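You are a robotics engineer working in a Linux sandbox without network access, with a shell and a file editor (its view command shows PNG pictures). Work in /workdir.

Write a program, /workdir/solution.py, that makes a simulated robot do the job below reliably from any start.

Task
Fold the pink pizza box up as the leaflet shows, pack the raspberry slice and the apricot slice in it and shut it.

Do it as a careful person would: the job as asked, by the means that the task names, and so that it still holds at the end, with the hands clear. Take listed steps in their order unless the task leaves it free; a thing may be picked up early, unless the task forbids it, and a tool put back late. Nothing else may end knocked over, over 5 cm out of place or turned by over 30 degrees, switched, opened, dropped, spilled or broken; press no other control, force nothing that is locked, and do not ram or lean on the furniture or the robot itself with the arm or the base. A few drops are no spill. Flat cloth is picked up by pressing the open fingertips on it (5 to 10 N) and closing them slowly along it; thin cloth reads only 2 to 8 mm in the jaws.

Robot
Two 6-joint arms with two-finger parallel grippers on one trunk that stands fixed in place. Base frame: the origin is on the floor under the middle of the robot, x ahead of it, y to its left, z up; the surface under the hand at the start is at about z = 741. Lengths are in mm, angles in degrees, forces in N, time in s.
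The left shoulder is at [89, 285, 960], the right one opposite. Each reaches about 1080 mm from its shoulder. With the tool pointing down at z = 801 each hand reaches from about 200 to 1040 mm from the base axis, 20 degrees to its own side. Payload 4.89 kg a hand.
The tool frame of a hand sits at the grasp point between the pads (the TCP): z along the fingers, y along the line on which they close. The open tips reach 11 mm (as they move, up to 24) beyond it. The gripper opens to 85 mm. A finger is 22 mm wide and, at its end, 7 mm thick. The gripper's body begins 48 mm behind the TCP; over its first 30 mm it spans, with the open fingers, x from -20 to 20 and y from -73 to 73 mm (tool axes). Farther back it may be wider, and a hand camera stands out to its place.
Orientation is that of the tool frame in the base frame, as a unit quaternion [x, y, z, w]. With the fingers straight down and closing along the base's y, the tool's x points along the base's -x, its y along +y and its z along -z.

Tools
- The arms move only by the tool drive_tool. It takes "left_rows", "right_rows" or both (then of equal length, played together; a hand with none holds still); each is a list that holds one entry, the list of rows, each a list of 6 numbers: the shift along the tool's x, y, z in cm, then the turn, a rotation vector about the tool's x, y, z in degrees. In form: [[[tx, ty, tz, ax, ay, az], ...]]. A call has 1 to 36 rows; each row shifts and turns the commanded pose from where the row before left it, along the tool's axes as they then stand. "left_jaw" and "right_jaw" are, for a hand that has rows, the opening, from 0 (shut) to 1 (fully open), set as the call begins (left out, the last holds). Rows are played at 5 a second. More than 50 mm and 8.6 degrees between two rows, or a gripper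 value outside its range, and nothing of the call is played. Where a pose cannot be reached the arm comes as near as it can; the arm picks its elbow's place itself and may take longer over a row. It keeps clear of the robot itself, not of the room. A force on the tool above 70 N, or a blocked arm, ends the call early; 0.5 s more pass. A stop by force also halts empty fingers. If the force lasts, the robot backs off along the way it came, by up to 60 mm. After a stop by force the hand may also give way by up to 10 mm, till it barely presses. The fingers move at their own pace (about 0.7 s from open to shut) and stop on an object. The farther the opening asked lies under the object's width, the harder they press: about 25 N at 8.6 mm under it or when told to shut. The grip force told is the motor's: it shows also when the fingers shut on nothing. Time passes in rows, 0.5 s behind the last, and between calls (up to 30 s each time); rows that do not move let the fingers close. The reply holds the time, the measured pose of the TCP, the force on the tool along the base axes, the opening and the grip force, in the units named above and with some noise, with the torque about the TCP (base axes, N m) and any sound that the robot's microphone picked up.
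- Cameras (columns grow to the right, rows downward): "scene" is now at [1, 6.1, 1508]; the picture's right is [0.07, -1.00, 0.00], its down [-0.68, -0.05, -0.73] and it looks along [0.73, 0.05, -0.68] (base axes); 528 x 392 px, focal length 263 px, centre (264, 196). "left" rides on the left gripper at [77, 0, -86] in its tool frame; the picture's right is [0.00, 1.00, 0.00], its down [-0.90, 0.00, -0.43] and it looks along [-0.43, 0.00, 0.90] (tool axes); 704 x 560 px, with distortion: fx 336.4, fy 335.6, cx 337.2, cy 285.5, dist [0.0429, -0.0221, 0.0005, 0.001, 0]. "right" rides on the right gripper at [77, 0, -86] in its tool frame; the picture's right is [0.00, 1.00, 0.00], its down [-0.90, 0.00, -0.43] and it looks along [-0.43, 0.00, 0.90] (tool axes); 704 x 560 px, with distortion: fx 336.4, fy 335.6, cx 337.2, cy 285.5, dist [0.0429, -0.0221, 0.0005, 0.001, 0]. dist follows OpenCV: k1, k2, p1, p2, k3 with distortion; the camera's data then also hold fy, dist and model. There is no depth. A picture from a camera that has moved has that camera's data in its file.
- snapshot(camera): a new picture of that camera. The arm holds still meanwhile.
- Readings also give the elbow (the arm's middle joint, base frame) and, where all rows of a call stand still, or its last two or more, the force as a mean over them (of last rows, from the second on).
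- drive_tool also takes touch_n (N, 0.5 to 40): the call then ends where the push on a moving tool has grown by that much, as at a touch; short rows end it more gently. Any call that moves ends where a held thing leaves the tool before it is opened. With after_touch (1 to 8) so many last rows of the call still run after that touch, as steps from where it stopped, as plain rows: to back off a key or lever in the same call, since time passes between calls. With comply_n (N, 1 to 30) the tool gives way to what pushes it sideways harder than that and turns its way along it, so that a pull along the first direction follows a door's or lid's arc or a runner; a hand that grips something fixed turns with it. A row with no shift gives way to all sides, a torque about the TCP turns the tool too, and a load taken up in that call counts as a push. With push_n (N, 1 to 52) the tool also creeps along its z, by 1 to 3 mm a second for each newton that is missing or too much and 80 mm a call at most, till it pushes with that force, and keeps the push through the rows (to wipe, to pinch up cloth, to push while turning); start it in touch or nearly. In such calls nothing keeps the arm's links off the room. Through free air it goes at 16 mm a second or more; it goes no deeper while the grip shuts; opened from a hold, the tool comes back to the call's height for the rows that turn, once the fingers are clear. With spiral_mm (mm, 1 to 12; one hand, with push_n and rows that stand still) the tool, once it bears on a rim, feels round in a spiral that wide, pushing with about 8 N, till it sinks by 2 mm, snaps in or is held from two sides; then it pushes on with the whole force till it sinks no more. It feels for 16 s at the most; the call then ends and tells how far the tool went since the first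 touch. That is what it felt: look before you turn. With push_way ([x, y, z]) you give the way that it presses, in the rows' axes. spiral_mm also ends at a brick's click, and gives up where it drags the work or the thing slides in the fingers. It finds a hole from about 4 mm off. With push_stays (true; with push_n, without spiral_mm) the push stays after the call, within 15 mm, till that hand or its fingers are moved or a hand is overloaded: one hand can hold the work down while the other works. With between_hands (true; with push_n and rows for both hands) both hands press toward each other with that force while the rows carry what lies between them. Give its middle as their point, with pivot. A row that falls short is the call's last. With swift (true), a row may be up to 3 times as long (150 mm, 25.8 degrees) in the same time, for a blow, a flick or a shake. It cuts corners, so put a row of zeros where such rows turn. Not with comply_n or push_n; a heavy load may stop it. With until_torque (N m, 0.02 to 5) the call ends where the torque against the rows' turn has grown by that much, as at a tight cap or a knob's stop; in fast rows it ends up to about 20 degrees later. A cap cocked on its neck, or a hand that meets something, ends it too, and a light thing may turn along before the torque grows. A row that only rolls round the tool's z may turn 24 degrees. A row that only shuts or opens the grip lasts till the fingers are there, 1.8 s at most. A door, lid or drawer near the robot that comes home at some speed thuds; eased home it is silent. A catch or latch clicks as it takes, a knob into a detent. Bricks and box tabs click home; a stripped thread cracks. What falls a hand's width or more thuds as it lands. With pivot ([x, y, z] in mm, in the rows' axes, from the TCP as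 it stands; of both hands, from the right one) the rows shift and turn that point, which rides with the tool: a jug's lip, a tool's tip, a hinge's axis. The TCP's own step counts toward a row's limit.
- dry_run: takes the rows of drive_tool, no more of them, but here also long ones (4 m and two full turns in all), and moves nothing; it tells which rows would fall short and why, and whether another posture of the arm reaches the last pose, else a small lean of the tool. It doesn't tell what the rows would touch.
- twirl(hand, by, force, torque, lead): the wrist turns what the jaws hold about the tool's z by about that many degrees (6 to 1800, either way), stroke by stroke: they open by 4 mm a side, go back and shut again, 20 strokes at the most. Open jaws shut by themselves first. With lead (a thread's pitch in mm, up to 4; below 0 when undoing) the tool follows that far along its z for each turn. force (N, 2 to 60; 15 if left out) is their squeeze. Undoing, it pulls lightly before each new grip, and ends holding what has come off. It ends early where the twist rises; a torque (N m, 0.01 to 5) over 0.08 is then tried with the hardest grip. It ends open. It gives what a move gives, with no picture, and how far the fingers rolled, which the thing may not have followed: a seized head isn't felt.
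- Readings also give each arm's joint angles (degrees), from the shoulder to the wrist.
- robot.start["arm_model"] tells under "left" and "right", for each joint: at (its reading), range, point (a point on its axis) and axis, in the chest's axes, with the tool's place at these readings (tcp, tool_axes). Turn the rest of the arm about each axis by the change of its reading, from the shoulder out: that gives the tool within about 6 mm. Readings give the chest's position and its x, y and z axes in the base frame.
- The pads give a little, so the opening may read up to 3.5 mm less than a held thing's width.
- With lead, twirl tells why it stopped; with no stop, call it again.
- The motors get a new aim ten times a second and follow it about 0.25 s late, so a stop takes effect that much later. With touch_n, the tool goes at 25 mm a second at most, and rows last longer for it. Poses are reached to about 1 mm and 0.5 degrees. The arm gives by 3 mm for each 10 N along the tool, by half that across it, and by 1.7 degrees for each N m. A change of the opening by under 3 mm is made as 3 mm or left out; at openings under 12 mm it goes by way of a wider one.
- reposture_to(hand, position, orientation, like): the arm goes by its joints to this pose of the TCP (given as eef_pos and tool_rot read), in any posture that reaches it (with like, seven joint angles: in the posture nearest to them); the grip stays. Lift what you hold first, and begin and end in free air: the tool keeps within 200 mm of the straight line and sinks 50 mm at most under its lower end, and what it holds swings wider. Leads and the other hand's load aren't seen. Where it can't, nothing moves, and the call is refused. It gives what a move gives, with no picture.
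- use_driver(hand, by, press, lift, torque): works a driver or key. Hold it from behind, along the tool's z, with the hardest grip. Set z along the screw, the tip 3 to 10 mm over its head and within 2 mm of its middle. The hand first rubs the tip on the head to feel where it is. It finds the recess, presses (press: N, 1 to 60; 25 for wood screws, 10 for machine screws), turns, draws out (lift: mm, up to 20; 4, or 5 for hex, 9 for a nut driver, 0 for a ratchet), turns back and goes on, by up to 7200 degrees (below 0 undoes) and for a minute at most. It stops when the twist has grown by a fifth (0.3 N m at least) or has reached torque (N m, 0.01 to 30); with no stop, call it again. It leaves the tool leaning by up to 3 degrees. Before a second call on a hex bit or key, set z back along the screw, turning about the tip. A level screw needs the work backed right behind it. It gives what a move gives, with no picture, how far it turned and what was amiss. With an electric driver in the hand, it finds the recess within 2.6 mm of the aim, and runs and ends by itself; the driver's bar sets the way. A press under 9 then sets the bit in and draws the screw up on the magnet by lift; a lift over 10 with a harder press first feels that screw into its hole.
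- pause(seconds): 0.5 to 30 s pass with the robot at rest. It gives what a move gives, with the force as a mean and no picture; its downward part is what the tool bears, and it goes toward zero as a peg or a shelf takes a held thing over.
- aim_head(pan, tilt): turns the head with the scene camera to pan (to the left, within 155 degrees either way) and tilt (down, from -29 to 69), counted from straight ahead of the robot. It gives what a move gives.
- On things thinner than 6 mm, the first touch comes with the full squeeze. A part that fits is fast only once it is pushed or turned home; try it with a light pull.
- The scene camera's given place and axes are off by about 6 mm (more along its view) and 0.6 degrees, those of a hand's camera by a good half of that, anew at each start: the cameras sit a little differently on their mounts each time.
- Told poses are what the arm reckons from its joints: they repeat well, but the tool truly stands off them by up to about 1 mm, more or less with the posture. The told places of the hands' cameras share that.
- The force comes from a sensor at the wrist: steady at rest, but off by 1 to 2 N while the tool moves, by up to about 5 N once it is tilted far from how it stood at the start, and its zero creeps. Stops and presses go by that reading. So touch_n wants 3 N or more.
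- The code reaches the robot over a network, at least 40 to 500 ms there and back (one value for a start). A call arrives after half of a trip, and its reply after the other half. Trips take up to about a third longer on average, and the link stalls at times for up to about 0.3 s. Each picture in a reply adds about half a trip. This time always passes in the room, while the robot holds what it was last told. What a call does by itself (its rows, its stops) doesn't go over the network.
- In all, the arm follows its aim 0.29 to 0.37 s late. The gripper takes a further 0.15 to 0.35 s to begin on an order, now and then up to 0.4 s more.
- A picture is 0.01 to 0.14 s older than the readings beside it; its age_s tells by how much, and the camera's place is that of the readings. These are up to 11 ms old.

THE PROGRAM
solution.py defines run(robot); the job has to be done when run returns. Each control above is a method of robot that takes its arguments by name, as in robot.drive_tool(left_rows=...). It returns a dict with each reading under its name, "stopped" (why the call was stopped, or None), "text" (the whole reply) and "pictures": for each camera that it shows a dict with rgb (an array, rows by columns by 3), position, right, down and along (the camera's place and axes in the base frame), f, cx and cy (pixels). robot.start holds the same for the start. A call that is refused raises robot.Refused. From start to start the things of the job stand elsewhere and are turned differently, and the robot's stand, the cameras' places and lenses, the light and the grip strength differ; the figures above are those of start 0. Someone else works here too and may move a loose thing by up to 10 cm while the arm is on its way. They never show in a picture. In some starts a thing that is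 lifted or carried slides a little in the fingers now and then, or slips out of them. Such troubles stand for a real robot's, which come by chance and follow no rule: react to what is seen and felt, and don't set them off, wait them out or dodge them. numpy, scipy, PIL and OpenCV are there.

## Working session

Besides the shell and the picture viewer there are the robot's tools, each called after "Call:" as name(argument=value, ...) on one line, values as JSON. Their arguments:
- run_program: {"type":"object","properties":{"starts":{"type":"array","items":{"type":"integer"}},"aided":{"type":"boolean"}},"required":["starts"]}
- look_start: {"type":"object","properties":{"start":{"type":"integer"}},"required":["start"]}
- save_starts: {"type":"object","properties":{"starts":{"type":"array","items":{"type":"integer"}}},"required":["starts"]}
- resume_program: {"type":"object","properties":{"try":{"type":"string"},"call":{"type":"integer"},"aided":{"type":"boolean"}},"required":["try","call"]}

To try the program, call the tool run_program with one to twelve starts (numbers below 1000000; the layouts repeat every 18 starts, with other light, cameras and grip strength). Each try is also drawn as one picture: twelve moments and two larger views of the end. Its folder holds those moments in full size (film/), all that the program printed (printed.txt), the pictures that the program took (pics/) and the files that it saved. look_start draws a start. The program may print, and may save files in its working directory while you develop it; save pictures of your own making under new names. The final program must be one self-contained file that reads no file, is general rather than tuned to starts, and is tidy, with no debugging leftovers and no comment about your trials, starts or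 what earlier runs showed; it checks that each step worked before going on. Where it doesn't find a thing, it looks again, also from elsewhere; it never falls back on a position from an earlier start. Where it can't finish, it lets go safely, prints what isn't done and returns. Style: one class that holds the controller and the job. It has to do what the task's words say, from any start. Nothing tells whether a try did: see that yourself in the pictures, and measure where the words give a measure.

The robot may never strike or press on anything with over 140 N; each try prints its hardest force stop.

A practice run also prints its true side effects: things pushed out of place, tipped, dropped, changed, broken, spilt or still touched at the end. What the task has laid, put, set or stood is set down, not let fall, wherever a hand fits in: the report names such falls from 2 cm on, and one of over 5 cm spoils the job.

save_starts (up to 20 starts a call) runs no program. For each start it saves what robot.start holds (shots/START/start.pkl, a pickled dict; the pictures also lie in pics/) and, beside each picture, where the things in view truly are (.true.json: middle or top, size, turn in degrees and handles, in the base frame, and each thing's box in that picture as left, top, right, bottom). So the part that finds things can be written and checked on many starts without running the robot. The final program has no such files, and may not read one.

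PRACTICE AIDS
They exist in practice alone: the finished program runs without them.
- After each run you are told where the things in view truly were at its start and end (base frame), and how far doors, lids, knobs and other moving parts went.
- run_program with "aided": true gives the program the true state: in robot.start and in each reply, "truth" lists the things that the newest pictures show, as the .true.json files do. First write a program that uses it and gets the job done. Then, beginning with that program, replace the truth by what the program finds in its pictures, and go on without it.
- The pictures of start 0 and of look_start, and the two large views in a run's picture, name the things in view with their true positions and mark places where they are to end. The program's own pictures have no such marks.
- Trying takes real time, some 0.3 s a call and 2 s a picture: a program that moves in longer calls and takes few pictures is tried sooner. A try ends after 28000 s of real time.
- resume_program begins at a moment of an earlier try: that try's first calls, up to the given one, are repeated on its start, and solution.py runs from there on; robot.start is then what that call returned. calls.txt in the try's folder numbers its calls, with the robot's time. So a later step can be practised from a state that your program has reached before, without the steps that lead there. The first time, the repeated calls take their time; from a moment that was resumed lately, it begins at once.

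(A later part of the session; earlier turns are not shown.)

```bash
cd /workdir && cat src/a_head.py
```

```text
"""Fold the pink pizza box, pack both slices in it and shut it.

Poses are given in the box frame: its origin lies on the table under the middle of the box's
floor, y points from the front wall to the lid and x from the near side to the far one. A
waypoint is a pair of the place between the fingertips and the attitude of the tool.
"""
import cv2
import numpy as np
from scipy import ndimage
from scipy.optimize import least_squares
from scipy.spatial.transform import Rotation

CARD = 2.8
HALF = CARD / 2
FINGER = 11.0  # half the width of a finger
OPEN = 85.0
SLICE = np.array([110.0, 34.0, 17.0])
CARRY = 58.0  # height of a carried slice's middle
UP = np.array([0.0, 0.0, 1.0])
MOUNT_SPREAD = np.array([0.5, 0.5, 0.5, 4, 4, 6])  # of a camera on its mount: degrees, mm


def cos(angle):
    return np.cos(np.radians(angle))


def sin(angle):
    return np.sin(np.radians(angle))


def unit(vector):
    return np.asarray(vector, float) / np.linalg.norm(vector, axis=-1, keepdims=True)


def turn(x=0.0, y=0.0, z=0.0):
    """Matrix of a rotation vector given in degrees."""
    return Rotation.from_rotvec([x, y, z], degrees=True).as_matrix()


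def tool(yaw=0.0, lean=0.0, toward=0.0):
    """Fingers down, closing along y, then turned by yaw, with the wrist leaning to a bearing."""
    return turn(-lean * sin(toward), lean * cos(toward)) @ turn(z=yaw) @ np.diag([-1.0, 1, -1])


def tip_length(opening):
    """How far the fingertips reach beyond the TCP; they swing on a linkage."""
    return np.sqrt(57.5 ** 2 - (opening / 2 - 5.7) ** 2) - 33.7


def dip(attitude):
    """How far the lowest corner of the shut fingertips lies under their middle."""
    return FINGER * abs(attitude[2, 0]) + 7 * abs(attitude[2, 1])


def blank_panels():
    """The flat blank: name -> (parent, point on the crease, way from the crease, outline)."""
    def whole(*half):
        return list(half) + [(-x, y) for x, y in reversed(half)]

    panels = {
        "floor": (None, (0, 0), (0, 1), whole((81.5, -69), (81.5, 69))),
        "front": ("floor", (0, -69), (0, -1), whole((83, -69), (83.5, -109))),
        "top": ("front", (0, -109), (0, -1), whole((79, -109), (79, -115))),
        "inner": ("top", (0, -115), (0, -1), whole(
            (79, -115), (76.5, -152.7), (62, -152.7), (61, -155.7), (29, -155.7), (28, -152.7))),
        "back": ("floor", (0, 69), (0, 1), whole((82, 69), (82, 108))),
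        "lid": ("back", (0, 108), (0, 1), whole((78.2, 108), (78.2, 237))),
        "flap": ("lid", (0, 236.5), (0, 1), whole((72, 236.5), (62, 267.7))),
    }
    for side, sign in (("near", -1), ("far", 1)):
        wall = side + " side"
        for name, parent, crease, way, outline in (
                ("side", "floor", (81.5, 25), (1, 0),
                 [(81.5, -66.5), (121, -66.5), (121, 66.5), (81.5, 66.5)]),
                ("back ear", wall, (102, 66), (0, 1),
                 [(119, 66), (119, 92.5), (109.2, 111.7), (85, 111.7), (85, 66)]),
                ("front ear", wall, (102, -66), (0, -1),
                 [(119, -66), (119, -97.5), (109.2, -116.7), (85, -116.7), (85, -66)]),
                ("wing", "lid", (77, 190), (1, 0),
                 [(77, 115), (86, 118), (97, 127), (108.5, 149), (108.5, 219), (77, 229)])):
            panels[f"{side} {name}"] = (parent, *(np.multiply(part, (sign, 1))
                                                  for part in (crease, way, outline)))
    return {name: (parent, np.array([*crease, HALF]), np.array([*way, 0.0]),
                   np.array([(*corner, HALF) for corner in outline]))
            for name, (parent, crease, way, outline) in panels.items()}


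PANELS = blank_panels()


def folded(name, points, angles):
    """Where points of a panel of the flat blank lie once the creases stand at these angles."""
    while name != "floor":
        parent, crease, way, _ = PANELS[name]
        if angles[name]:
            points = (points - crease) @ turn(angles[name] * way[1], -angles[name] * way[0]).T + crease
        name = parent
    return points


def on_lid(back, slope, distance):
    """A point on the middle line of the lid's outer face; both angles count from the table."""
    return np.array([0, 69 + 39 * cos(back) + distance * cos(slope) + HALF * sin(slope),
                     HALF + 39 * sin(back) + distance * sin(slope) - HALF * cos(slope)])


def along_outline(outline, spacing):
    """Evenly spaced points on a closed outline, and its direction at each."""
    points, directions = [], []
    for start, end in zip(outline, np.roll(outline, -1, axis=0)):
        count = int(np.linalg.norm(end - start) / spacing)
        points += [start + (end - start) * (i + 0.5) / count for i in range(count)]
        directions += [unit(end - start)] * count
    return np.array(points), np.array(directions)


def placed(points, pose):
    """Box-frame points in the base frame; a pose is x, y, z and yaw."""
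    return np.asarray(points, float) @ turn(z=pose[3]).T + pose[:3]


def camera_pose(view, mount):
    """Place and axes of a picture's camera, corrected for how it sits on its mount."""
    axes = np.column_stack([view["right"], view["down"], view["along"]])
    return view["position"] + axes @ mount[3:], axes @ turn(*mount[:3])


def project(view, mount, points):
    """Pixel columns and rows of base-frame points."""
    place, axes = camera_pose(view, mount)
    local = (points - place) @ axes
    x, y = (local[..., i] / np.maximum(local[..., 2], 1) for i in (0, 1))
    k1, k2, p1, p2, k3 = view.get("dist", np.zeros(5))
    r2 = np.minimum(x * x + y * y, 2.0)
    radial = 1 + r2 * (k1 + r2 * (k2 + r2 * k3))
    x, y = (x * radial + 2 * p1 * x * y + p2 * (r2 + 2 * x * x),
            y * radial + 2 * p2 * x * y + p1 * (r2 + 2 * y * y))
    return np.stack([view["f"] * x + view["cx"], view.get("fy", view["f"]) * y + view["cy"]], -1)


def sample(image, pixels):
    """Interpolated values of a one-channel picture; zero outside it."""
    return ndimage.map_coordinates(image, [pixels[..., 1], pixels[..., 0]], float, order=1)


def classify(view):
    """Add to a picture its colours, taken against the table's, and masks of card and table."""
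    level = np.log(cv2.GaussianBlur(np.asarray(view["rgb"], np.float32), (0, 0), 0.8) + 4)
    red, blue, light = level[..., 0] - level[..., 1], level[..., 2] - level[..., 1], level[..., 1]
    table, shade = light > 0, -0.43
    for tolerance in (0.15, 0.08, 0.08):
        alike = (abs(blue - shade) < tolerance) & (abs(red - 0.19) < 0.14) & (light > 4.2)
        if alike.any():
            table, shade = alike, np.median(blue[alike])
    red, blue, light = (channel - np.median(channel[table]) for channel in (red, blue, light))
    return dict(view, red=red, blue=blue, light=light,
                pink=(blue > 0.25) & (red > 0.02) & (light > -1.7),
                wood=(abs(blue) < 0.18) & (abs(red - 0.03) < 0.14) & (light > -0.9))


def silhouette(view, mount, pose, angles):
    """Points on the box's outline in a picture: panels, flat places and outward directions."""
    place, _ = camera_pose(view, mount)
    mask = np.zeros(view["pink"].shape, np.uint8)
    names, flats, points, normals = [], [], [], []
    for name, (_, _, _, outline) in PANELS.items():
        def world(flat):
            return placed(folded(name, flat, angles), pose)

        for depth in np.linspace(-HALF, HALF, 5):
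            corners = np.clip(project(view, mount, world(outline + [0, 0, depth])), -3000, 3000)
            cv2.fillPoly(mask, [np.round(corners * 8).astype(np.int32)], 1, shift=3)
        middle, direction = along_outline(outline, 5)
        for flat in (middle - [0, 0, HALF], middle + [0, 0, HALF]):
            names += [name] * len(flat)
            flats.append(flat)
            points.append(world(flat))
            normals.append(unit(np.cross(world(flat + direction) - points[-1], points[-1] - place)))
    flats, points, normals = (np.vstack(part) for part in (flats, points, normals))
    pixels = project(view, mount, points)
    across = unit(project(view, mount, points + normals) - pixels)
    ahead, behind = (sample(mask, pixels + side * across) for side in (1.8, -1.8))
    keep = (abs(ahead - behind) > 0.9) & ((pixels > 6) & (pixels < np.array(mask.shape[::-1]) - 7)).all(1)
    normals *= np.sign(behind - ahead)[:, None]
    return np.array(names)[keep], flats[keep], normals[keep] @ turn(z=pose[3])


def fold_all(names, flats, angles):
    points = np.empty_like(flats)
    for name in set(names):
        points[names == name] = folded(name, flats[names == name], angles)
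    return points


def find_edges(view, mount, pose, angles, span):
    """Match the expected outline with the picture's borders of card and table, up to span mm off."""
    names, flats, normals = silhouette(view, mount, pose, angles)
    points = fold_all(names, flats, angles)
    pixels = project(view, mount, placed(points, pose))
    across = project(view, mount, placed(points + normals, pose)) - pixels
    scale = np.linalg.norm(across, axis=1, keepdims=True)
    across /= scale
    offsets = np.linspace(-1, 1, 81) * (span * scale + 1.5)

    def profile(channel, shift):
        return sample(view[channel], pixels[:, None] + (offsets + shift)[..., None] * across[:, None])

    border = (profile("pink", -2 - CARD * scale) > 0.5) & (profile("wood", 3.5) > 0.5)
    drop = (profile("blue", -1.2) - profile("blue", 1.2)) * border
    rows = np.arange(len(pixels))
    best = np.argmax(drop * (1 - 0.3 * np.linspace(-1, 1, 81) ** 2), axis=1)
    near = abs(offsets - offsets[rows, best][:, None]) < 2
    weight = np.maximum(drop - 0.5 * drop[rows, best][:, None], 0) * near + 1e-9
    found = pixels + across * ((weight * offsets).sum(1) / weight.sum(1))[:, None]
    good = drop[rows, best] > 0.1
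    in_sight = good | (np.maximum(profile("pink", 0), profile("wood", 0)).mean(1) > 0.7)
    return (names[good], flats[good], found[good], across[good]), in_sight.sum()


def fit_box(views, mount, pose, angles, loose=(), spread=(30, 30, 0.01, 10), mount_spread=1e-3,
            spans=(10, 5, 2, 1)):
    """Fit the box's pose, its loose creases and the camera's mount to outlines in pictures.

    Returns these three and the share of the outline in sight that was matched.
    """
    prior = np.concatenate([pose, mount, [angles[name] for name in loose]])
    spread = np.concatenate([spread, np.broadcast_to(mount_spread, 6), np.full(len(loose), 10.0)])

    def unpack(scaled):
        values = prior + scaled * spread
        return values[4:10], values[:4], {**angles, **dict(zip(loose, values[10:]))}

    def misses(scaled):
        new_mount, new_pose, new_angles = unpack(scaled)
        parts = []
        for view, ((names, flats, found, across), _) in zip(views, matches):
            pixels = project(view, new_mount, placed(fold_all(names, flats, new_angles), new_pose))
            miss = ((pixels - found) * across).sum(1)
            parts.append(miss / (1 + miss * miss) ** 0.3)
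        return np.concatenate(parts + [scaled])

    state = np.zeros(len(prior))
    for span in spans:
        matches = [find_edges(view, *unpack(state), span) for view in views]
        state = least_squares(misses, state, method="lm", xtol=1e-4, ftol=1e-4).x
    matched = sum(len(edges[0]) for edges, _ in matches)
    return (*unpack(state), matched / max(30, sum(count for _, count in matches)))


def search_box(view, mount, pose, angles, distance, yaws):
    """Rough pose of the box from a search all round a guess."""
    steps = np.arange(-distance, distance + 1, 8.0)
    shifts = np.array([(x, y, 0) for x in steps for y in steps])
    best = (-1, pose)
    for yaw in yaws:
        trial = pose + [0, 0, 0, yaw]
        names, flats, normals = (part[::3] for part in silhouette(view, mount, trial, angles))
        points = fold_all(names, flats, angles)
        inner, outer = (project(view, mount, placed(points + side * normals, trial) + shifts[:, None])
                        for side in (-9, 9))
        score = (sample(view["pink"], inner) * sample(view["wood"], outer)).sum(1)
        if score.max() > best[0]:
            best = (score.max(), trial + [*shifts[score.argmax()], 0])
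    return best[1]


def lattice():
    """Points on the top of a slice, and whether each shows pastry rather than filling."""
    x, y = np.mgrid[-54:55:1.5, -16.5:17:1.5]
    from_cross = abs(x - 18.2 * np.clip(np.round(x / 18.2), -2, 2))
    depth = np.max([3.6 - abs(from_cross - 0.8 * abs(y)), abs(x) - 50.3, abs(y) - 13.3], axis=0)
    return np.stack([x, y, np.full(x.shape, 7.3)], -1), np.clip(0.5 + depth / 2.5, 0, 1).astype(np.float32)


LATTICE_POINTS, LATTICE = lattice()


def pastry(view, blur):
    likeness = np.maximum(1 - np.hypot((view["red"] - 0.13) / 0.6, (view["blue"] + 0.23) / 0.8), 0)
    return cv2.GaussianBlur(likeness, (0, 0), blur)


def fit_slice(views, mount, middle, axes, width=SLICE[1]):
    """Fit a slice's lattice to pictures; gives its middle, its axes and the correlation reached."""
    def pose(values):
        return middle + axes @ values[:3], axes @ turn(*values[3:] * (4, 2, 2))

    def mismatch(values):
        place, turned = pose(values)
        points = place + LATTICE_POINTS * (1, width / SLICE[1], 1) @ turned.T
        seen = [sample(image, project(view, mount, points)).ravel() for image, view in zip(images, views)]
        return np.concatenate([(part - part.mean()) / (part.std() + 1e-3) - wanted for part in seen])

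    wanted = (LATTICE.ravel() - LATTICE.mean()) / LATTICE.std()
    state = np.zeros(6)
    for blur in (3.5, 1.0):
        images = [pastry(view, blur) for view in views]
        state = least_squares(mismatch, state + 0.01, x_scale=3.0, xtol=1e-4, ftol=1e-5, max_nfev=40).x
    return (*pose(state), 1 - np.mean(mismatch(state) ** 2) / 2)


def find_slices(view, mount, around, reach):
    """Middles and axes of the slices in a picture that lie within about reach mm of a place."""
    image = pastry(view, 1.0)
    x, y = np.mgrid[-reach - 54:reach + 54:1.5, -reach - 17:reach + 17:1.5]
    grid = np.stack([x, y, np.full(x.shape, 8.0)], -1)
    peaks = []
    for yaw in range(0, 180, 4):
        points = around + grid @ turn(z=yaw).T
        flat = cv2.remap(image, project(view, mount, points).astype(np.float32), None, cv2.INTER_LINEAR)
        score = cv2.matchTemplate(flat, LATTICE, cv2.TM_CCOEFF) / (LATTICE.var() * LATTICE.size)
        for row, column in np.argwhere((score > 0.15) & (score == ndimage.maximum_filter(score, 9))):
            peaks.append((score[row, column], points[row + 36, column + 11] - 8 * UP, turn(z=yaw)))
    found = []

    def is_new(place):
        return not any((abs((place - middle) @ axes)[:2] < (80, 26)).all() for middle, axes in found)

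    for _, place, axes in sorted(peaks, key=lambda peak: -peak[0])[:80]:
        if is_new(place):
            place, axes, match = fit_slice([view], mount, place, axes)
            if match > 0.62 and is_new(place):
                found.append((place, axes))
    return found
```

```bash
cd /workdir && cat src/b_ctrl.py
```

```text
class PizzaBoxPacker:
    """The controller of both arms, and the job."""

    def __init__(self, robot):
        self.robot = robot
        self.reading = robot.start
        self.aim = {hand: self.measured(hand) for hand in ("left", "right")}
        self.opening = {"left": OPEN, "right": OPEN}
        self.mount = {camera: np.zeros(6) for camera in ("left", "right", "scene")}
        self.box = np.array([0.0, 0.0, 741.0, 0.0])
        self.angles = dict.fromkeys(PANELS, 0.0)

    # ----- Moving and feeling -----

    def measured(self, hand):
        return (np.array(self.reading[hand + "_eef_pos"], float),
                Rotation.from_quat(self.reading[hand + "_tool_rot"]).as_matrix())

    def in_box_frame(self, place, axes):
        back = turn(z=-self.box[3])
        return back @ (place - self.box[:3]), back @ axes

    def shoulder(self, hand):
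        place = np.add(self.robot.start["arm_model"][hand]["point"][0], self.robot.start["chest position"])
        return self.in_box_frame(place, np.eye(3))[0]

    def waypoint(self, hand):
        """Where a hand is now."""
        place, axes = self.measured(hand)
        return self.in_box_frame(place + axes[:, 2] * tip_length(self.width(hand)), axes)

    def width(self, hand):
        return self.reading[hand + "_grip_width"]

    def force(self, hand):
        return turn(z=-self.box[3]) @ self.reading[hand + "_force"]

    def move(self, hand, path, attitude=None, jaw=None, step=40, rest=0, **options):
        """Lead the fingertips along waypoints, or along points at one attitude.

        Rows are step mm long at most; rest rows stand still at the end. Tells whether the path
        was played to its end.
        """
        if jaw is not None:
            self.opening[hand] = jaw
            options[hand + "_jaw"] = float(jaw / OPEN)
        place, axes = self.aim[hand]
        rows = []
        for tip, goal_axes in path if attitude is None else [(point, attitude) for point in path]:
            goal_axes = turn(z=self.box[3]) @ goal_axes
            goal = placed(tip, self.box) - goal_axes[:, 2] * tip_length(self.opening[hand])
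            swing = Rotation.from_matrix(axes.T @ goal_axes).as_rotvec(degrees=True)
            count = int(max(np.linalg.norm(goal - place) / step, np.linalg.norm(swing) / 8)) + 1
            for _ in range(count):
                rows.append(np.concatenate([axes.T @ (goal - place) / 10, swing]) / count)
                axes = axes @ turn(*swing / count)
            place = goal
        rows = np.array(rows + [np.zeros(6)] * rest).tolist()
        for first in range(0, len(rows), 36):
            self.reading = self.robot.drive_tool(**{hand + "_rows": [rows[first:first + 36]]}, **options)
            if self.reading["stopped"] or "out of reach" in self.reading["text"]:
                self.aim = {name: self.measured(name) for name in self.aim}
                why = self.reading["stopped"] or "a pose is out of reach"
                if "touch_n" in options or "left the tool" in why:
                    return False
                raise RuntimeError(f"the {hand} arm was held up ({why})")
        self.aim[hand] = place, axes
        return True

    def hover(self, hand, path, attitude=None, **options):
        """Move to a place in free air, and count further steps from where the hand truly came."""
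        done = self.move(hand, path, attitude, rest=1, **options)
        self.aim[hand] = self.measured(hand)
        return done

    def rise(self, hand, height, **options):
        tip, attitude = self.waypoint(hand)
        tip[2] = max(height, tip[2])
        return self.hover(hand, [tip], self.reachable(hand, tip, attitude), step=25, **options)

    def hold_down(self, hand, point, attitude, force=42, above=70):
        """Pin the box to the table with shut fingertips; the push stays while the other hand works."""
        attitude = self.slant(hand, point, attitude) @ attitude
        point = point + dip(attitude) * UP
        self.hover(hand, [(point[0], point[1], above), point + [0, 0, 6]], attitude, jaw=0)
        free = self.force(hand)
        # The arm creeps outward under load, so the push is aimed a little toward the robot.
        way = attitude.T @ unit([-0.17, 0, -1])
        self.move(hand, [point + [0, 0, 0.5]], attitude, rest=3,
                  push_n=force, push_way=way.tolist(), push_stays=True)
        if (self.force(hand) - free)[2] < force / 2 or abs(self.waypoint(hand)[0][2] - point[2]) > 5:
            raise RuntimeError("the box could not be held down")

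    def let_go(self, hand, height=70):
        """End a hold; its push has left the arm's aim well below the hand."""
        self.aim[hand] = self.measured(hand)
        self.rise(hand, height + 25)

    def park(self, hand):
        """Take a hand up and to its own side, out of the head camera's sight of the table."""
        self.rise(hand, 150)
        place = np.array([430, 560 if hand == "left" else -480, self.box[2] + 260])
        self.hover(hand, [self.in_box_frame(place, tool())])

    def spare_reach(self, hand, tip, axes):
        """How much farther an arm could stretch at base-frame poses of its shut fingertips."""
        model = self.robot.start["arm_model"][hand]
        wrist = tip - 265 * axes[:, 2] - model["point"][0] - self.robot.start["chest position"]
        distance = np.maximum(np.hypot(wrist[..., 0], wrist[..., 1]), 134)
        bearing = (np.arctan2(wrist[..., 1], wrist[..., 0])
                   + np.arcsin(133 / distance) * (1 if hand == "left" else -1))
        pitch = np.arctan2(axes[0, 2] * np.cos(bearing) + axes[1, 2] * np.sin(bearing), -axes[2, 2])
        return 817 - np.hypot(np.sqrt(distance ** 2 - 133 ** 2) - 100 * np.cos(pitch),
                              wrist[..., 2] - 100 * np.sin(pitch))

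    def slant(self, hand, tip, attitude):
        """The least lean toward the robot with which a hand reaches a waypoint."""
        for angle in range(0, 41, 2):
            axes = turn(z=self.box[3]) @ turn(y=-angle) @ attitude
            if self.spare_reach(hand, placed(tip, self.box), axes) > 10:
                return turn(y=-angle)
        raise RuntimeError(f"the box is out of the {hand} arm's reach")

    def reachable(self, hand, tip, attitude):
        """An attitude for free air, leaning toward the shoulder as far as the arm's length asks."""
        x, y, _ = unit((self.shoulder(hand) - tip) * (1, 1, 0))
        for angle in range(0, 61, 3):
            leaning = turn(-angle * y, angle * x) @ attitude
            if self.spare_reach(hand, placed(tip, self.box), turn(z=self.box[3]) @ leaning) > 10:
                return leaning
        raise RuntimeError(f"a place is out of the {hand} arm's reach")

    # ----- Finding the box -----

    def picture(self, camera):
        return classify(self.robot.snapshot(camera=camera)["pictures"][camera])

    def picture_from(self, hand, tip, attitude):
        self.hover(hand, [tip], self.reachable(hand, tip, attitude))
        return self.picture(hand)

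    def table_grid(self):
        """Base-frame points of the table's plane, 4 mm apart."""
        x, y = np.mgrid[200:1300:4, -900:1000:4]
        return np.stack([x, y, np.full(x.shape, self.box[2])], -1)

    def spot_blank(self, view):
        """Pose of the flat blank in a picture of the head camera, or None."""
        grid, mount = self.table_grid(), self.mount["scene"]
        pink = ndimage.binary_opening(sample(view["pink"], project(view, mount, grid)) > 0.5, iterations=2)
        labels, count = ndimage.label(pink)
        if not count:
            return None
        patch = grid[labels == np.bincount(labels[pink]).argmax()]
        long_way = np.linalg.eigh(np.cov(patch[:, :2].T))[1][:, 1]
        fits = []
        for way in (long_way, -long_way):
            guess = np.array([*(patch.mean(0) - [*(50 * way), 0]), np.degrees(np.arctan2(-way[0], way[1]))])
            guess = search_box(view, mount, guess, self.angles, 48, range(-9, 10, 3))
            fits.append(fit_box([view], mount, guess, self.angles))
        _, pose, _, share = max(fits, key=lambda fit: fit[3])
        return pose if share > 0.7 else None

    def find_blank(self):
        """Find the blank with the head camera, looking about if need be."""
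        for pan in (None, 0, 30, -30):
            if pan is not None:
                self.reading = self.robot.aim_head(pan=pan, tilt=45)
            view = self.picture("scene")
            pose = self.spot_blank(view)
            if pose is not None:
                self.box = pose
                return view
        raise RuntimeError("the flat box was not found")

    def calibrate(self, hand, stations, spread):
        """Learn how a hand's camera sits, and where the blank lies, from pictures at several stations."""
        views = [self.picture_from(hand, *station) for station in stations]
        mount, pose, _, share = fit_box(views, np.zeros(6), self.box, self.angles, (), spread,
                                        MOUNT_SPREAD, (20, 10, 5, 2, 1))
        self.note("calibrate", hand, share, pose, mount)
        if share > 0.78:
            self.mount[hand], self.box = mount, pose
        return share > 0.78
```

```bash
cd /workdir && cat src/c_job.py
```

```text
    def survey(self):
        """Find the blank exactly and true up the left and head cameras; gives a picture of the table."""
        stations = [((-10, 110, 200), tool(-90)), ((-10, 55, 200), tool()), ((-10, 0, 200), tool(90)),
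                    ((0, -30, 110), tool(0, 25, 180)), ((0, 170, 110), tool())]
        self.park("right")
        self.park("left")
        for _ in range(3):
            self.find_blank()
            found = self.calibrate("left", stations, (30, 30, 10, 10))
            self.park("left")
            if found:
                view = self.picture("scene")
                mount, _, _, share = fit_box([view], np.zeros(6), self.box, self.angles, (), [0.1] * 4,
                                             2 * MOUNT_SPREAD, (30, 20, 10, 5))
                if share > 0.7:
                    self.mount["scene"] = mount
                    return view
        raise RuntimeError("the flat box could not be measured")

    def locate(self, hand, view, *loose):
        """Find the box anew in a picture, with its loose creases; it may have slid or been moved."""
        mount = self.mount[hand]
        _, pose, angles, share = fit_box([view], mount, self.box, self.angles, loose)
        if share < 0.8:
            guess = search_box(view, mount, self.box, self.angles, 120, range(-30, 31, 5))
            _, *other = fit_box([view], mount, guess, self.angles, loose)
            if other[2] > share + 0.05:
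                pose, angles, share = other
        moved = pose - self.box
        if share > 0.6:
            self.box, self.angles = pose, angles
        self.note("look", hand, share, moved[[0, 1, 3]], [angles[name] for name in loose])
        return share > 0.6

    def look(self, hand, *loose, station=(-10, 55, 200)):
        """Locate the box from above, rising for a wider view if need be."""
        for height in (0, 60, 120):
            view = self.picture_from(hand, station + height * UP, tool())
            if self.locate(hand, view, *loose):
                return view
        raise RuntimeError("the box was lost from sight")

    # ----- Making room -----

    def work_pose(self, view):
        """The pose of the blank that leaves room round it and that both arms reach best."""
        grid = self.table_grid()
        bare = (abs(view["red"]) < 0.08) & (abs(view["blue"]) < 0.13) & (view["light"] > -0.55)
        free = sample(bare | view["pink"] & (view["light"] > -0.55), project(view, self.mount["scene"], grid))
        free = ndimage.binary_opening(ndimage.binary_closing(free > 0.5, iterations=2), iterations=6)
        labels, _ = ndimage.label(free)

        def lookup(image, points):
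            return sample(image, (points - grid[0, 0])[..., 1::-1] / 4)

        free = labels == round(lookup(labels, self.box[None, :3])[0])
        room = 4 * (ndimage.distance_transform_edt(free) - ndimage.distance_transform_edt(~free))
        # Places round the blank, each with the room that the fingers need there.
        needs = np.array([(-132, 25, 25), (-120, 190, 25), (-83, -69, 35), (-83, 108, 35), (0, 285, 10),
                          (71, 268, 10), (140, 190, 15), (150, 110, 15), (150, -100, 15), (119, -117, 15),
                          (80, -156, 20), (40, -156, 25), (0, -170, 20), (-40, -156, 20), (-80, -156, 10),
                          (-119, -117, 10), (-150, -90, 0), (0, -80, 20)])
        shifts = np.array([(x, y, 0) for x in range(-260, 101, 5) for y in range(-200, 261, 5)])
        best = (-np.inf, self.box)
        for yaw in range(-45, 46, 3):
            pose = self.box + [0, 0, 0, yaw]

            def reach(hand, tip, attitude):
                return self.spare_reach(hand, placed(tip, pose) + shifts, turn(z=pose[3]) @ attitude)

            gap = (lookup(room, placed(needs * (1, 1, 0), pose) + shifts[:, None]) - needs[:, 2]).min(1)
            left = np.min([reach("left", (138, 25, 0), tool()), reach("left", (126, 190, 0), tool()),
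                           reach("left", (135, -86, 8), tool(0, 15, 90))], axis=0)
            right = reach("right", (0, 150, 8), turn(y=-25) @ tool(90, 35, -90))
            upright = reach("right", (0, -35, 15), tool())
            score = (np.minimum(left, 35) + 3 * np.minimum(left, 15) + 3 * np.minimum(right, 15)
                     + 0.7 * np.minimum(upright, 20) + 8 * np.minimum(gap, 5) + 0.4 * np.minimum(gap, 20)
                     - 0.03 * np.linalg.norm(shifts, axis=1) - 0.25 * abs(yaw))
            if score.max() > best[0]:
                best = (score.max(), pose + [*shifts[score.argmax()], 0])
                self.plan = ([v[score.argmax()] for v in (left, right, upright)], gap[score.argmax()], room, needs)
        return best[1]

    def make_room(self, view):
        """Slide the blank to its work pose with the open fingertips, and true up the right camera."""
        goal = self.work_pose(view)
        self.note("goal", goal, self.plan[:2])
        handle = np.array([-101.0, 0, 0])
        self.look("left")
        self.hover("left", [handle + 60 * UP, handle + 12 * UP], tool())
        self.box[2] += self.feel("left", handle + 8 * UP, -UP, tool(), range(7, 18, 2))[2] - CARD
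        for _ in range(5):
            shift, yaw = turn(z=-self.box[3]) @ (goal - self.box)[:3], goal[3] - self.box[3]
            if np.linalg.norm(shift) < 8 and abs(yaw) < 3:
                break
            self.hover("left", [handle + 10 * UP], tool())
            path = [(turn(z=part * yaw) @ handle + part * shift + [0, 0, -3.5], tool(part * yaw))
                    for part in np.linspace(0, 1.0, 3 + int(abs(yaw) / 2))]
            self.move("left", path[:1] + path, step=6, rest=1)
            self.rise("left", 60)
            self.look("left")
        else:
            raise RuntimeError("the flat box could not be slid into reach")
        self.rise("left", 60)
        self.hover("left", [(-10, 250, 200)], tool())
        stations = [((-40, -150, 170), tool(-40, 10, 180)), ((-40, -130, 150), tool(0, 10, 180)),
                    ((0, -70, 130), tool(90, 20, -120))]
        if not self.calibrate("right", stations, (1.2, 1.2, 0.7, 0.2)):
            raise RuntimeError("the right camera did not find the box")

    # ----- Folding -----

    def stance(self, hand, yaw=0.0, lean=0.0, toward=0.0):
        """An attitude for work on the box; the right hand slants where it falls short of the front."""
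        return (self.slant(hand, (0, -35, 15), tool()) if hand == "right" else np.eye(3)) @ tool(yaw, lean, toward)

    def feel(self, hand, start, way, attitude, depths):
        """Press on from a point along a way till the fingers meet something; tells where they stand."""
        self.move(hand, [start], attitude, rest=2)
        free = self.force(hand)
        for depth in depths:
            self.move(hand, [start + way * depth], attitude, step=3, rest=3)
            if (free - self.force(hand)) @ way > 2.5:
                self.note("feel", depth, self.waypoint(hand)[0] - start, self.force(hand) - free)
                return self.waypoint(hand)[0]
        raise RuntimeError("the fingers felt nothing where the box should be")

    def prise(self, hand, name, length, yaw, opening=82):
        """Raise a flat panel by a pad's friction on its cut edge, so that it stays ajar."""
        _, crease, way, _ = PANELS[name]
        attitude = self.stance(hand, yaw, np.degrees(4 / opening), np.degrees(np.arctan2(way[1], way[0])))
        to_pad = attitude[:, 1] * np.sign(attitude[:, 1] @ way) * opening / 2
        rim = crease + way * length - to_pad + UP * (FINGER * abs(attitude[2, 0]) - HALF)
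        first = np.degrees(3 / length)
        for bite in (4.5, 5.5, 3.5, 6.5):
            beside = rim + 6 * way
            self.hover(hand, [beside + 70 * UP] * 4 + [beside + 12 * UP, beside + 5 * UP], attitude, jaw=opening)
            beside[2] = self.feel(hand, beside + 4 * UP, -UP, attitude, (6, 8, 10, 12))[2] + 0.2
            edge = self.feel(hand, beside, -way, attitude, (9, 10.5, 12, 13.5, 15))
            edge[2] = beside[2] - 0.4
            arc = [edge + way * (length * (cos(a) - 1) + HALF * sin(a) - bite - min(3.5, a / 4))
                   + UP * (length - 4) * sin(a)
                   for a in [0, 0, first, 2 * first, 3 * first, *np.arange(4 * first, 45, 5), 45]]
            self.move(hand, arc, attitude, rest=2)
            loaded = self.force(hand)
            off = beside + UP * length * sin(45)
            self.move(hand, [off], attitude, step=10, rest=2)
            spring = np.linalg.norm(loaded - self.force(hand))
            self.note("prise", name, loaded - self.force(hand), truth=True)
            self.rise(hand, 60)
            if spring > 2:
                return
        raise RuntimeError(f"the {name} panel could not be lifted")

    def stand_up(self, hand, name, length, attitude):
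        """Push a panel that is ajar upright with the side of the shut fingers."""
        _, crease, way, _ = PANELS[name]
        foot = crease + way * FINGER + UP * (7 * abs(attitude[2, 1]) - HALF)
        beside = foot + way * (length + 5)
        self.hover(hand, [beside + 60 * UP] * 4 + [beside + 10 * UP], attitude, jaw=0)
        self.move(hand, [beside + 1.5 * UP] + [
            foot + way * (length * cos(a) + HALF * sin(a) - 1) + UP * max(1.5, length * sin(a) - min(13, length / 4))
            for a in (15, 25, 35, 45, 55, 65, 75, 85, 90)], attitude, step=15, rest=2)
        self.note("stand", name, self.force(hand), truth=True)

    def overfold(self, hand, name, length, end):
        """Press a standing panel far over, so that it springs back to about upright."""
        _, crease, way, _ = PANELS[name]

        def at(out, height):
            return crease + way * (out + FINGER) + UP * (height - HALF)

        arc = [at(length * cos(a) - 8, HALF + length * sin(a) - HALF * cos(a))
               for a in [*range(135, end, 6), end]]
        level = length * sin(130) - 0.7
        self.move(hand, [at(2, level), at(-0.3 * length, level)] + arc, tool(), jaw=0, step=8, rest=3)
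        self.note("over", name, self.force(hand), truth=True)
        self.move(hand, [arc[1], at(-length / 2, length + 6), at(15, length + 6), at(15, level)], tool(), step=12)
        self.note("rest", name, truth=True)

    def fold_sides(self):
        self.hold_down("right", (0, -35, CARD), tool(90, 30, -90))
        self.look("left")
        for side in ("near", "far"):
            name = side + " side"
            self.prise("left", name, 39.5, -90)
            self.stand_up("left", name, 39.5, tool())
            for _ in range(2):
                self.overfold("left", name, 39.5, 172)
            self.rise("left", 70)
            self.angles.update({name: 90, side + " back ear": -37, side + " front ear": -37})
            self.look("left", name, side + " back ear", side + " front ear")

    def sweep_ear(self, hand, name, attitude, last):
        """Swing an ear of a standing side round into the box, and well past its place."""
        signs = np.array([*np.sign(PANELS[name][1][:2]), 1])
        height = CARD + 1.5 + dip(attitude)
        arc = []
        for a in [*range(0, last, 15), last]:
            offset = HALF + FINGER * abs(cos(a)) + 8 * abs(sin(a))
            arc.append((81.5 - 28 * sin(a) + offset * cos(a), 66 + 28 * cos(a) + offset * sin(a), height))
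        self.hover(hand, signs * [(128, 82, 65), (128, 82, 65), (128, 82, height + 2)], attitude, jaw=0)
        self.move(hand, signs * arc, attitude, step=12, rest=3)
        self.note("ear", name, self.force(hand), truth=True)
        self.move(hand, signs * [(28, 56, height + 1), (20, 60, 65)], attitude, step=15)
        self.angles[name] = 80

    def fold_ears(self):
        for side in ("far", "near"):
            self.sweep_ear("left", side + " back ear", tool(0, 15, 90), 152)
        self.look("left", "near side", "far side")
        self.let_go("right")
        attitude = tool(0, 28, -90)
        self.hover("right", [(0, -110, 100)], attitude)
        self.hold_down("left", (0, 45, CARD), tool(-90, 30, 90))
        self.look("right", "near side", "far side", station=(-30, -90, 170))
        self.sweep_ear("right", "far front ear", self.slant("right", (128, -82, 30), attitude) @ attitude, 148)
        self.sweep_ear("right", "near front ear", attitude, 148)
        self.look("right", "near side", "far side", station=(-30, -90, 170))
        self.hover("right", [(0, -130, 100)], attitude)
        self.let_go("left")

    def swing(self, grip, hinge, lean, angle):
        """Pinch a standing panel with the left hand and carry it round a crease that runs along x."""
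        attitude = tool(-90, lean, 90)
        grip, hinge = np.array(grip, float), np.array([0, hinge, HALF])
        self.hover("left", [grip - 55 * attitude[:, 2]] * 4 + [grip], attitude, jaw=30, step=25)
        self.move("left", [], jaw=0, rest=6)
        self.note("grip", self.width("left"), self.force("left"))
        arc = [(hinge + turn(x=a) @ (grip - hinge), turn(x=a) @ attitude) for a in range(0, angle + 1, 5)]
        self.move("left", arc, rest=2)
        self.note("swung", self.force("left"), truth=True)
        return arc

    def crease_front(self):
        """Tilt the box up from its pinned front panel, which leaves that panel ajar."""
        self.hover("left", [(-10, 120, 150)], tool(-90, 30, 90))
        self.hold_down("right", (0, -85, CARD), tool(90, 35, -90))
        self.look("left", "near side", "far side")
        arc = self.swing((-81.5, 20, 22), -69, 35, 50)
        self.move("left", arc[:4:-1])
        self.let_go("right")
        self.move("left", arc[4::-1], rest=1)
        self.note("down", self.force("left"), truth=True)
        self.move("left", [], jaw=30, rest=6)
        self.rise("left", 70)
        self.angles["front"] = 24

    def roll_front(self):
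        """Bend the inner wall over the standing front wall as far as the floor lets it."""
        attitude = self.stance("right", 90)
        self.stand_up("right", "front", 84, attitude)
        arc = []
        for a in (15, 30, 45, 60, 75, 90, 105, 120, 130, 140, 150, 160):
            radius = np.interp(a, [85, 110, 150, 180], [27, 36, 36, 32])
            offset = HALF + FINGER * abs(cos(a))
            arc.append((0, -69 + 6 * sin(a / 2) + radius * sin(a) - offset * cos(a),
                        41.4 + 6 * cos(a / 2) + radius * cos(a) + offset * sin(a) + 7 * abs(attitude[2, 1])))
        self.move("right", arc, attitude, step=6, rest=2)
        self.note("roll", self.force("right"), truth=True)
        self.move("right", [(0, -35, 25), (0, -35, 85)], attitude, step=10)
        self.angles.update(front=52, top=57, inner=30)
        self.note("rolled", truth=True)

    def pinch_front(self):
        """Squeeze the inner wall against the front wall till its tabs reach their slots."""
        def astride(outer, height, lean, opening):
            return ((0, outer + opening / 2 * cos(lean), height + opening / 2 * sin(lean)),
                    self.stance("right", 0, lean, -90))

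        self.hover("right", [astride(-118, 85, 25, 68)] * 4, jaw=68)
        self.move("right", [astride(y, z, 25, 68) for y, z in ((-118, 25), (-100, 18))], step=20)
        self.move("right", [astride(y, z, 25, 68) for y, z in ((-86, 24), (-76, 31), (-69, 34))], step=5)
        for opening in (56, 44):
            self.move("right", [astride(-69, 34, 25, opening)], jaw=opening, rest=3)
            self.note("close", self.force("right"), self.width("right"), truth=True)
        for a, lean in ((10, 22), (30, 15), (48, 8), (62, 0)):
            opening = (6 + 35 * cos(a) + HALF * sin(a)) / cos(lean)
            height = 39.4 - 35 * sin(a) + HALF * cos(a) - opening * sin(lean)
            self.move("right", [astride(-69, height, lean, opening)], jaw=opening, step=4, rest=3)
            self.note("bend", a, self.force("right"), self.width("right"), truth=True)
        height = self.waypoint("right")[0][2]
        for rise in (0, 2, 4, 5, 6, 7, 8):
            width = max(self.width("right") - 4, 9)
            self.move("right", [astride(-69.4, height + rise, 0, width)], jaw=0, rest=5)
            self.note("pinch", rise, self.waypoint("right")[0], self.force("right"), self.width("right"), truth=True)
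            if self.width("right") < 10.5:
                break
        home = self.width("right") < 10.5
        self.move("right", [self.waypoint("right")], jaw=40, rest=5)
        self.rise("right", 85)
        return home

    def fold_front(self):
        self.hold_down("left", (0, 45, CARD), tool(-90, 30, 90))
        self.look("right", "front", "near side", "far side", station=(-30, -90, 170))
        self.roll_front()
        if not any(self.pinch_front() for _ in range(3)):
            raise RuntimeError("the front wall could not be locked")
        attitude = self.stance("right")
        self.hover("right", [(0, -65, 60)] * 5 + [(0, -65, 50)], attitude, jaw=0)
        self.move("right", [(0, -65, 33 + FINGER * abs(attitude[2, 0]))], attitude, step=3, rest=3)
        self.note("press", self.force("right"), "click" in self.reading["text"], truth=True)
        self.move("right", [(0, -65, 70)], attitude, step=10)
        self.angles.update({"front": 89.5, "top": 85, "inner": 94, "near side": 89.5, "far side": 89.5,
                            "near front ear": 89.5, "far front ear": 89.5})
        self.look("right", station=(-30, -90, 170))
        self.let_go("left")

    def crease_lid(self):
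        """Crease the wings till they stand; the flap only half, so that it springs against the front."""
        self.hover("left", [(0, 230, 200)], tool())
        attitude = tool(90, 35, -90)
        self.hover("right", [(0, -30, 120)], attitude, jaw=0)
        self.hold_down("right", (0, 150, CARD), attitude, 45, 110)
        station = (-10, 200, 200)
        self.look("left", station=station)
        for name in ("near wing", "far wing"):
            self.prise("left", name, 31.5, -90)
            self.stand_up("left", name, 31.5, tool())
            for _ in range(2):
                self.overfold("left", name, 31.5, 165)
            self.rise("left", 70)
            self.angles[name] = 92
            self.look("left", name, station=station)
        self.prise("left", "flap", 31.2, 0, 60)
        self.stand_up("left", "flap", 31.2, tool(-90))
        self.move("left", [(0, 285, 26), (0, 290, 60)], tool(-90), step=15)
        self.angles["flap"] = 47
        self.look("left", "flap", station=station)
        self.let_go("right", 100)

    def raise_lid(self):
        """Crease the back wall's foot, which leaves the lid leaning back over the table."""
        attitude = tool(90, 30, -90)
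        self.hover("right", [(0, -15, 120)], attitude)
        self.hold_down("right", (0, -15, CARD), attitude, 30)
        self.look("left", station=(-10, 110, 200))
        attitude = tool(-90, 30, 90)
        self.swing((-77, 175, 12), 69, 30, 60)
        self.move("left", [], jaw=30, rest=6)
        self.move("left", [((-77, 90, 150), tool(-90)), ((0, 290, 150), attitude)])
        self.note("released", truth=True)
        ramp = [(0, 78.5 + 169 * cos(a) - (28 + a / 5) * sin(30), max(9, 169 * sin(a) - (28 + a / 5) * cos(30) - 5.5))
                for a in range(15, 46, 5)]
        ramp += [on_lid(*place) + FINGER * np.array([0, cos(30), -sin(30)])
                 for place in ((60, 60, 100), (75, 75, 95), (90, 92, 92), (90, 105, 92), (90, 120, 92))]
        self.hover("left", [(0, 280, 60)] * 3, attitude, jaw=0)
        self.move("left", [(0, 255, 9)] + ramp, attitude, step=15, rest=2)
        self.note("ramp", self.force("left"), truth=True)
        self.move("left", ramp[:-9:-1] + [(0, 275, 100), (0, 290, 220)], attitude)
        self.angles.update({"back": 43, "lid": 12, "near back ear": 86, "far back ear": 86})
        self.look("left", "back", "lid", station=(-10, 110, 250))
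        self.let_go("right")
```

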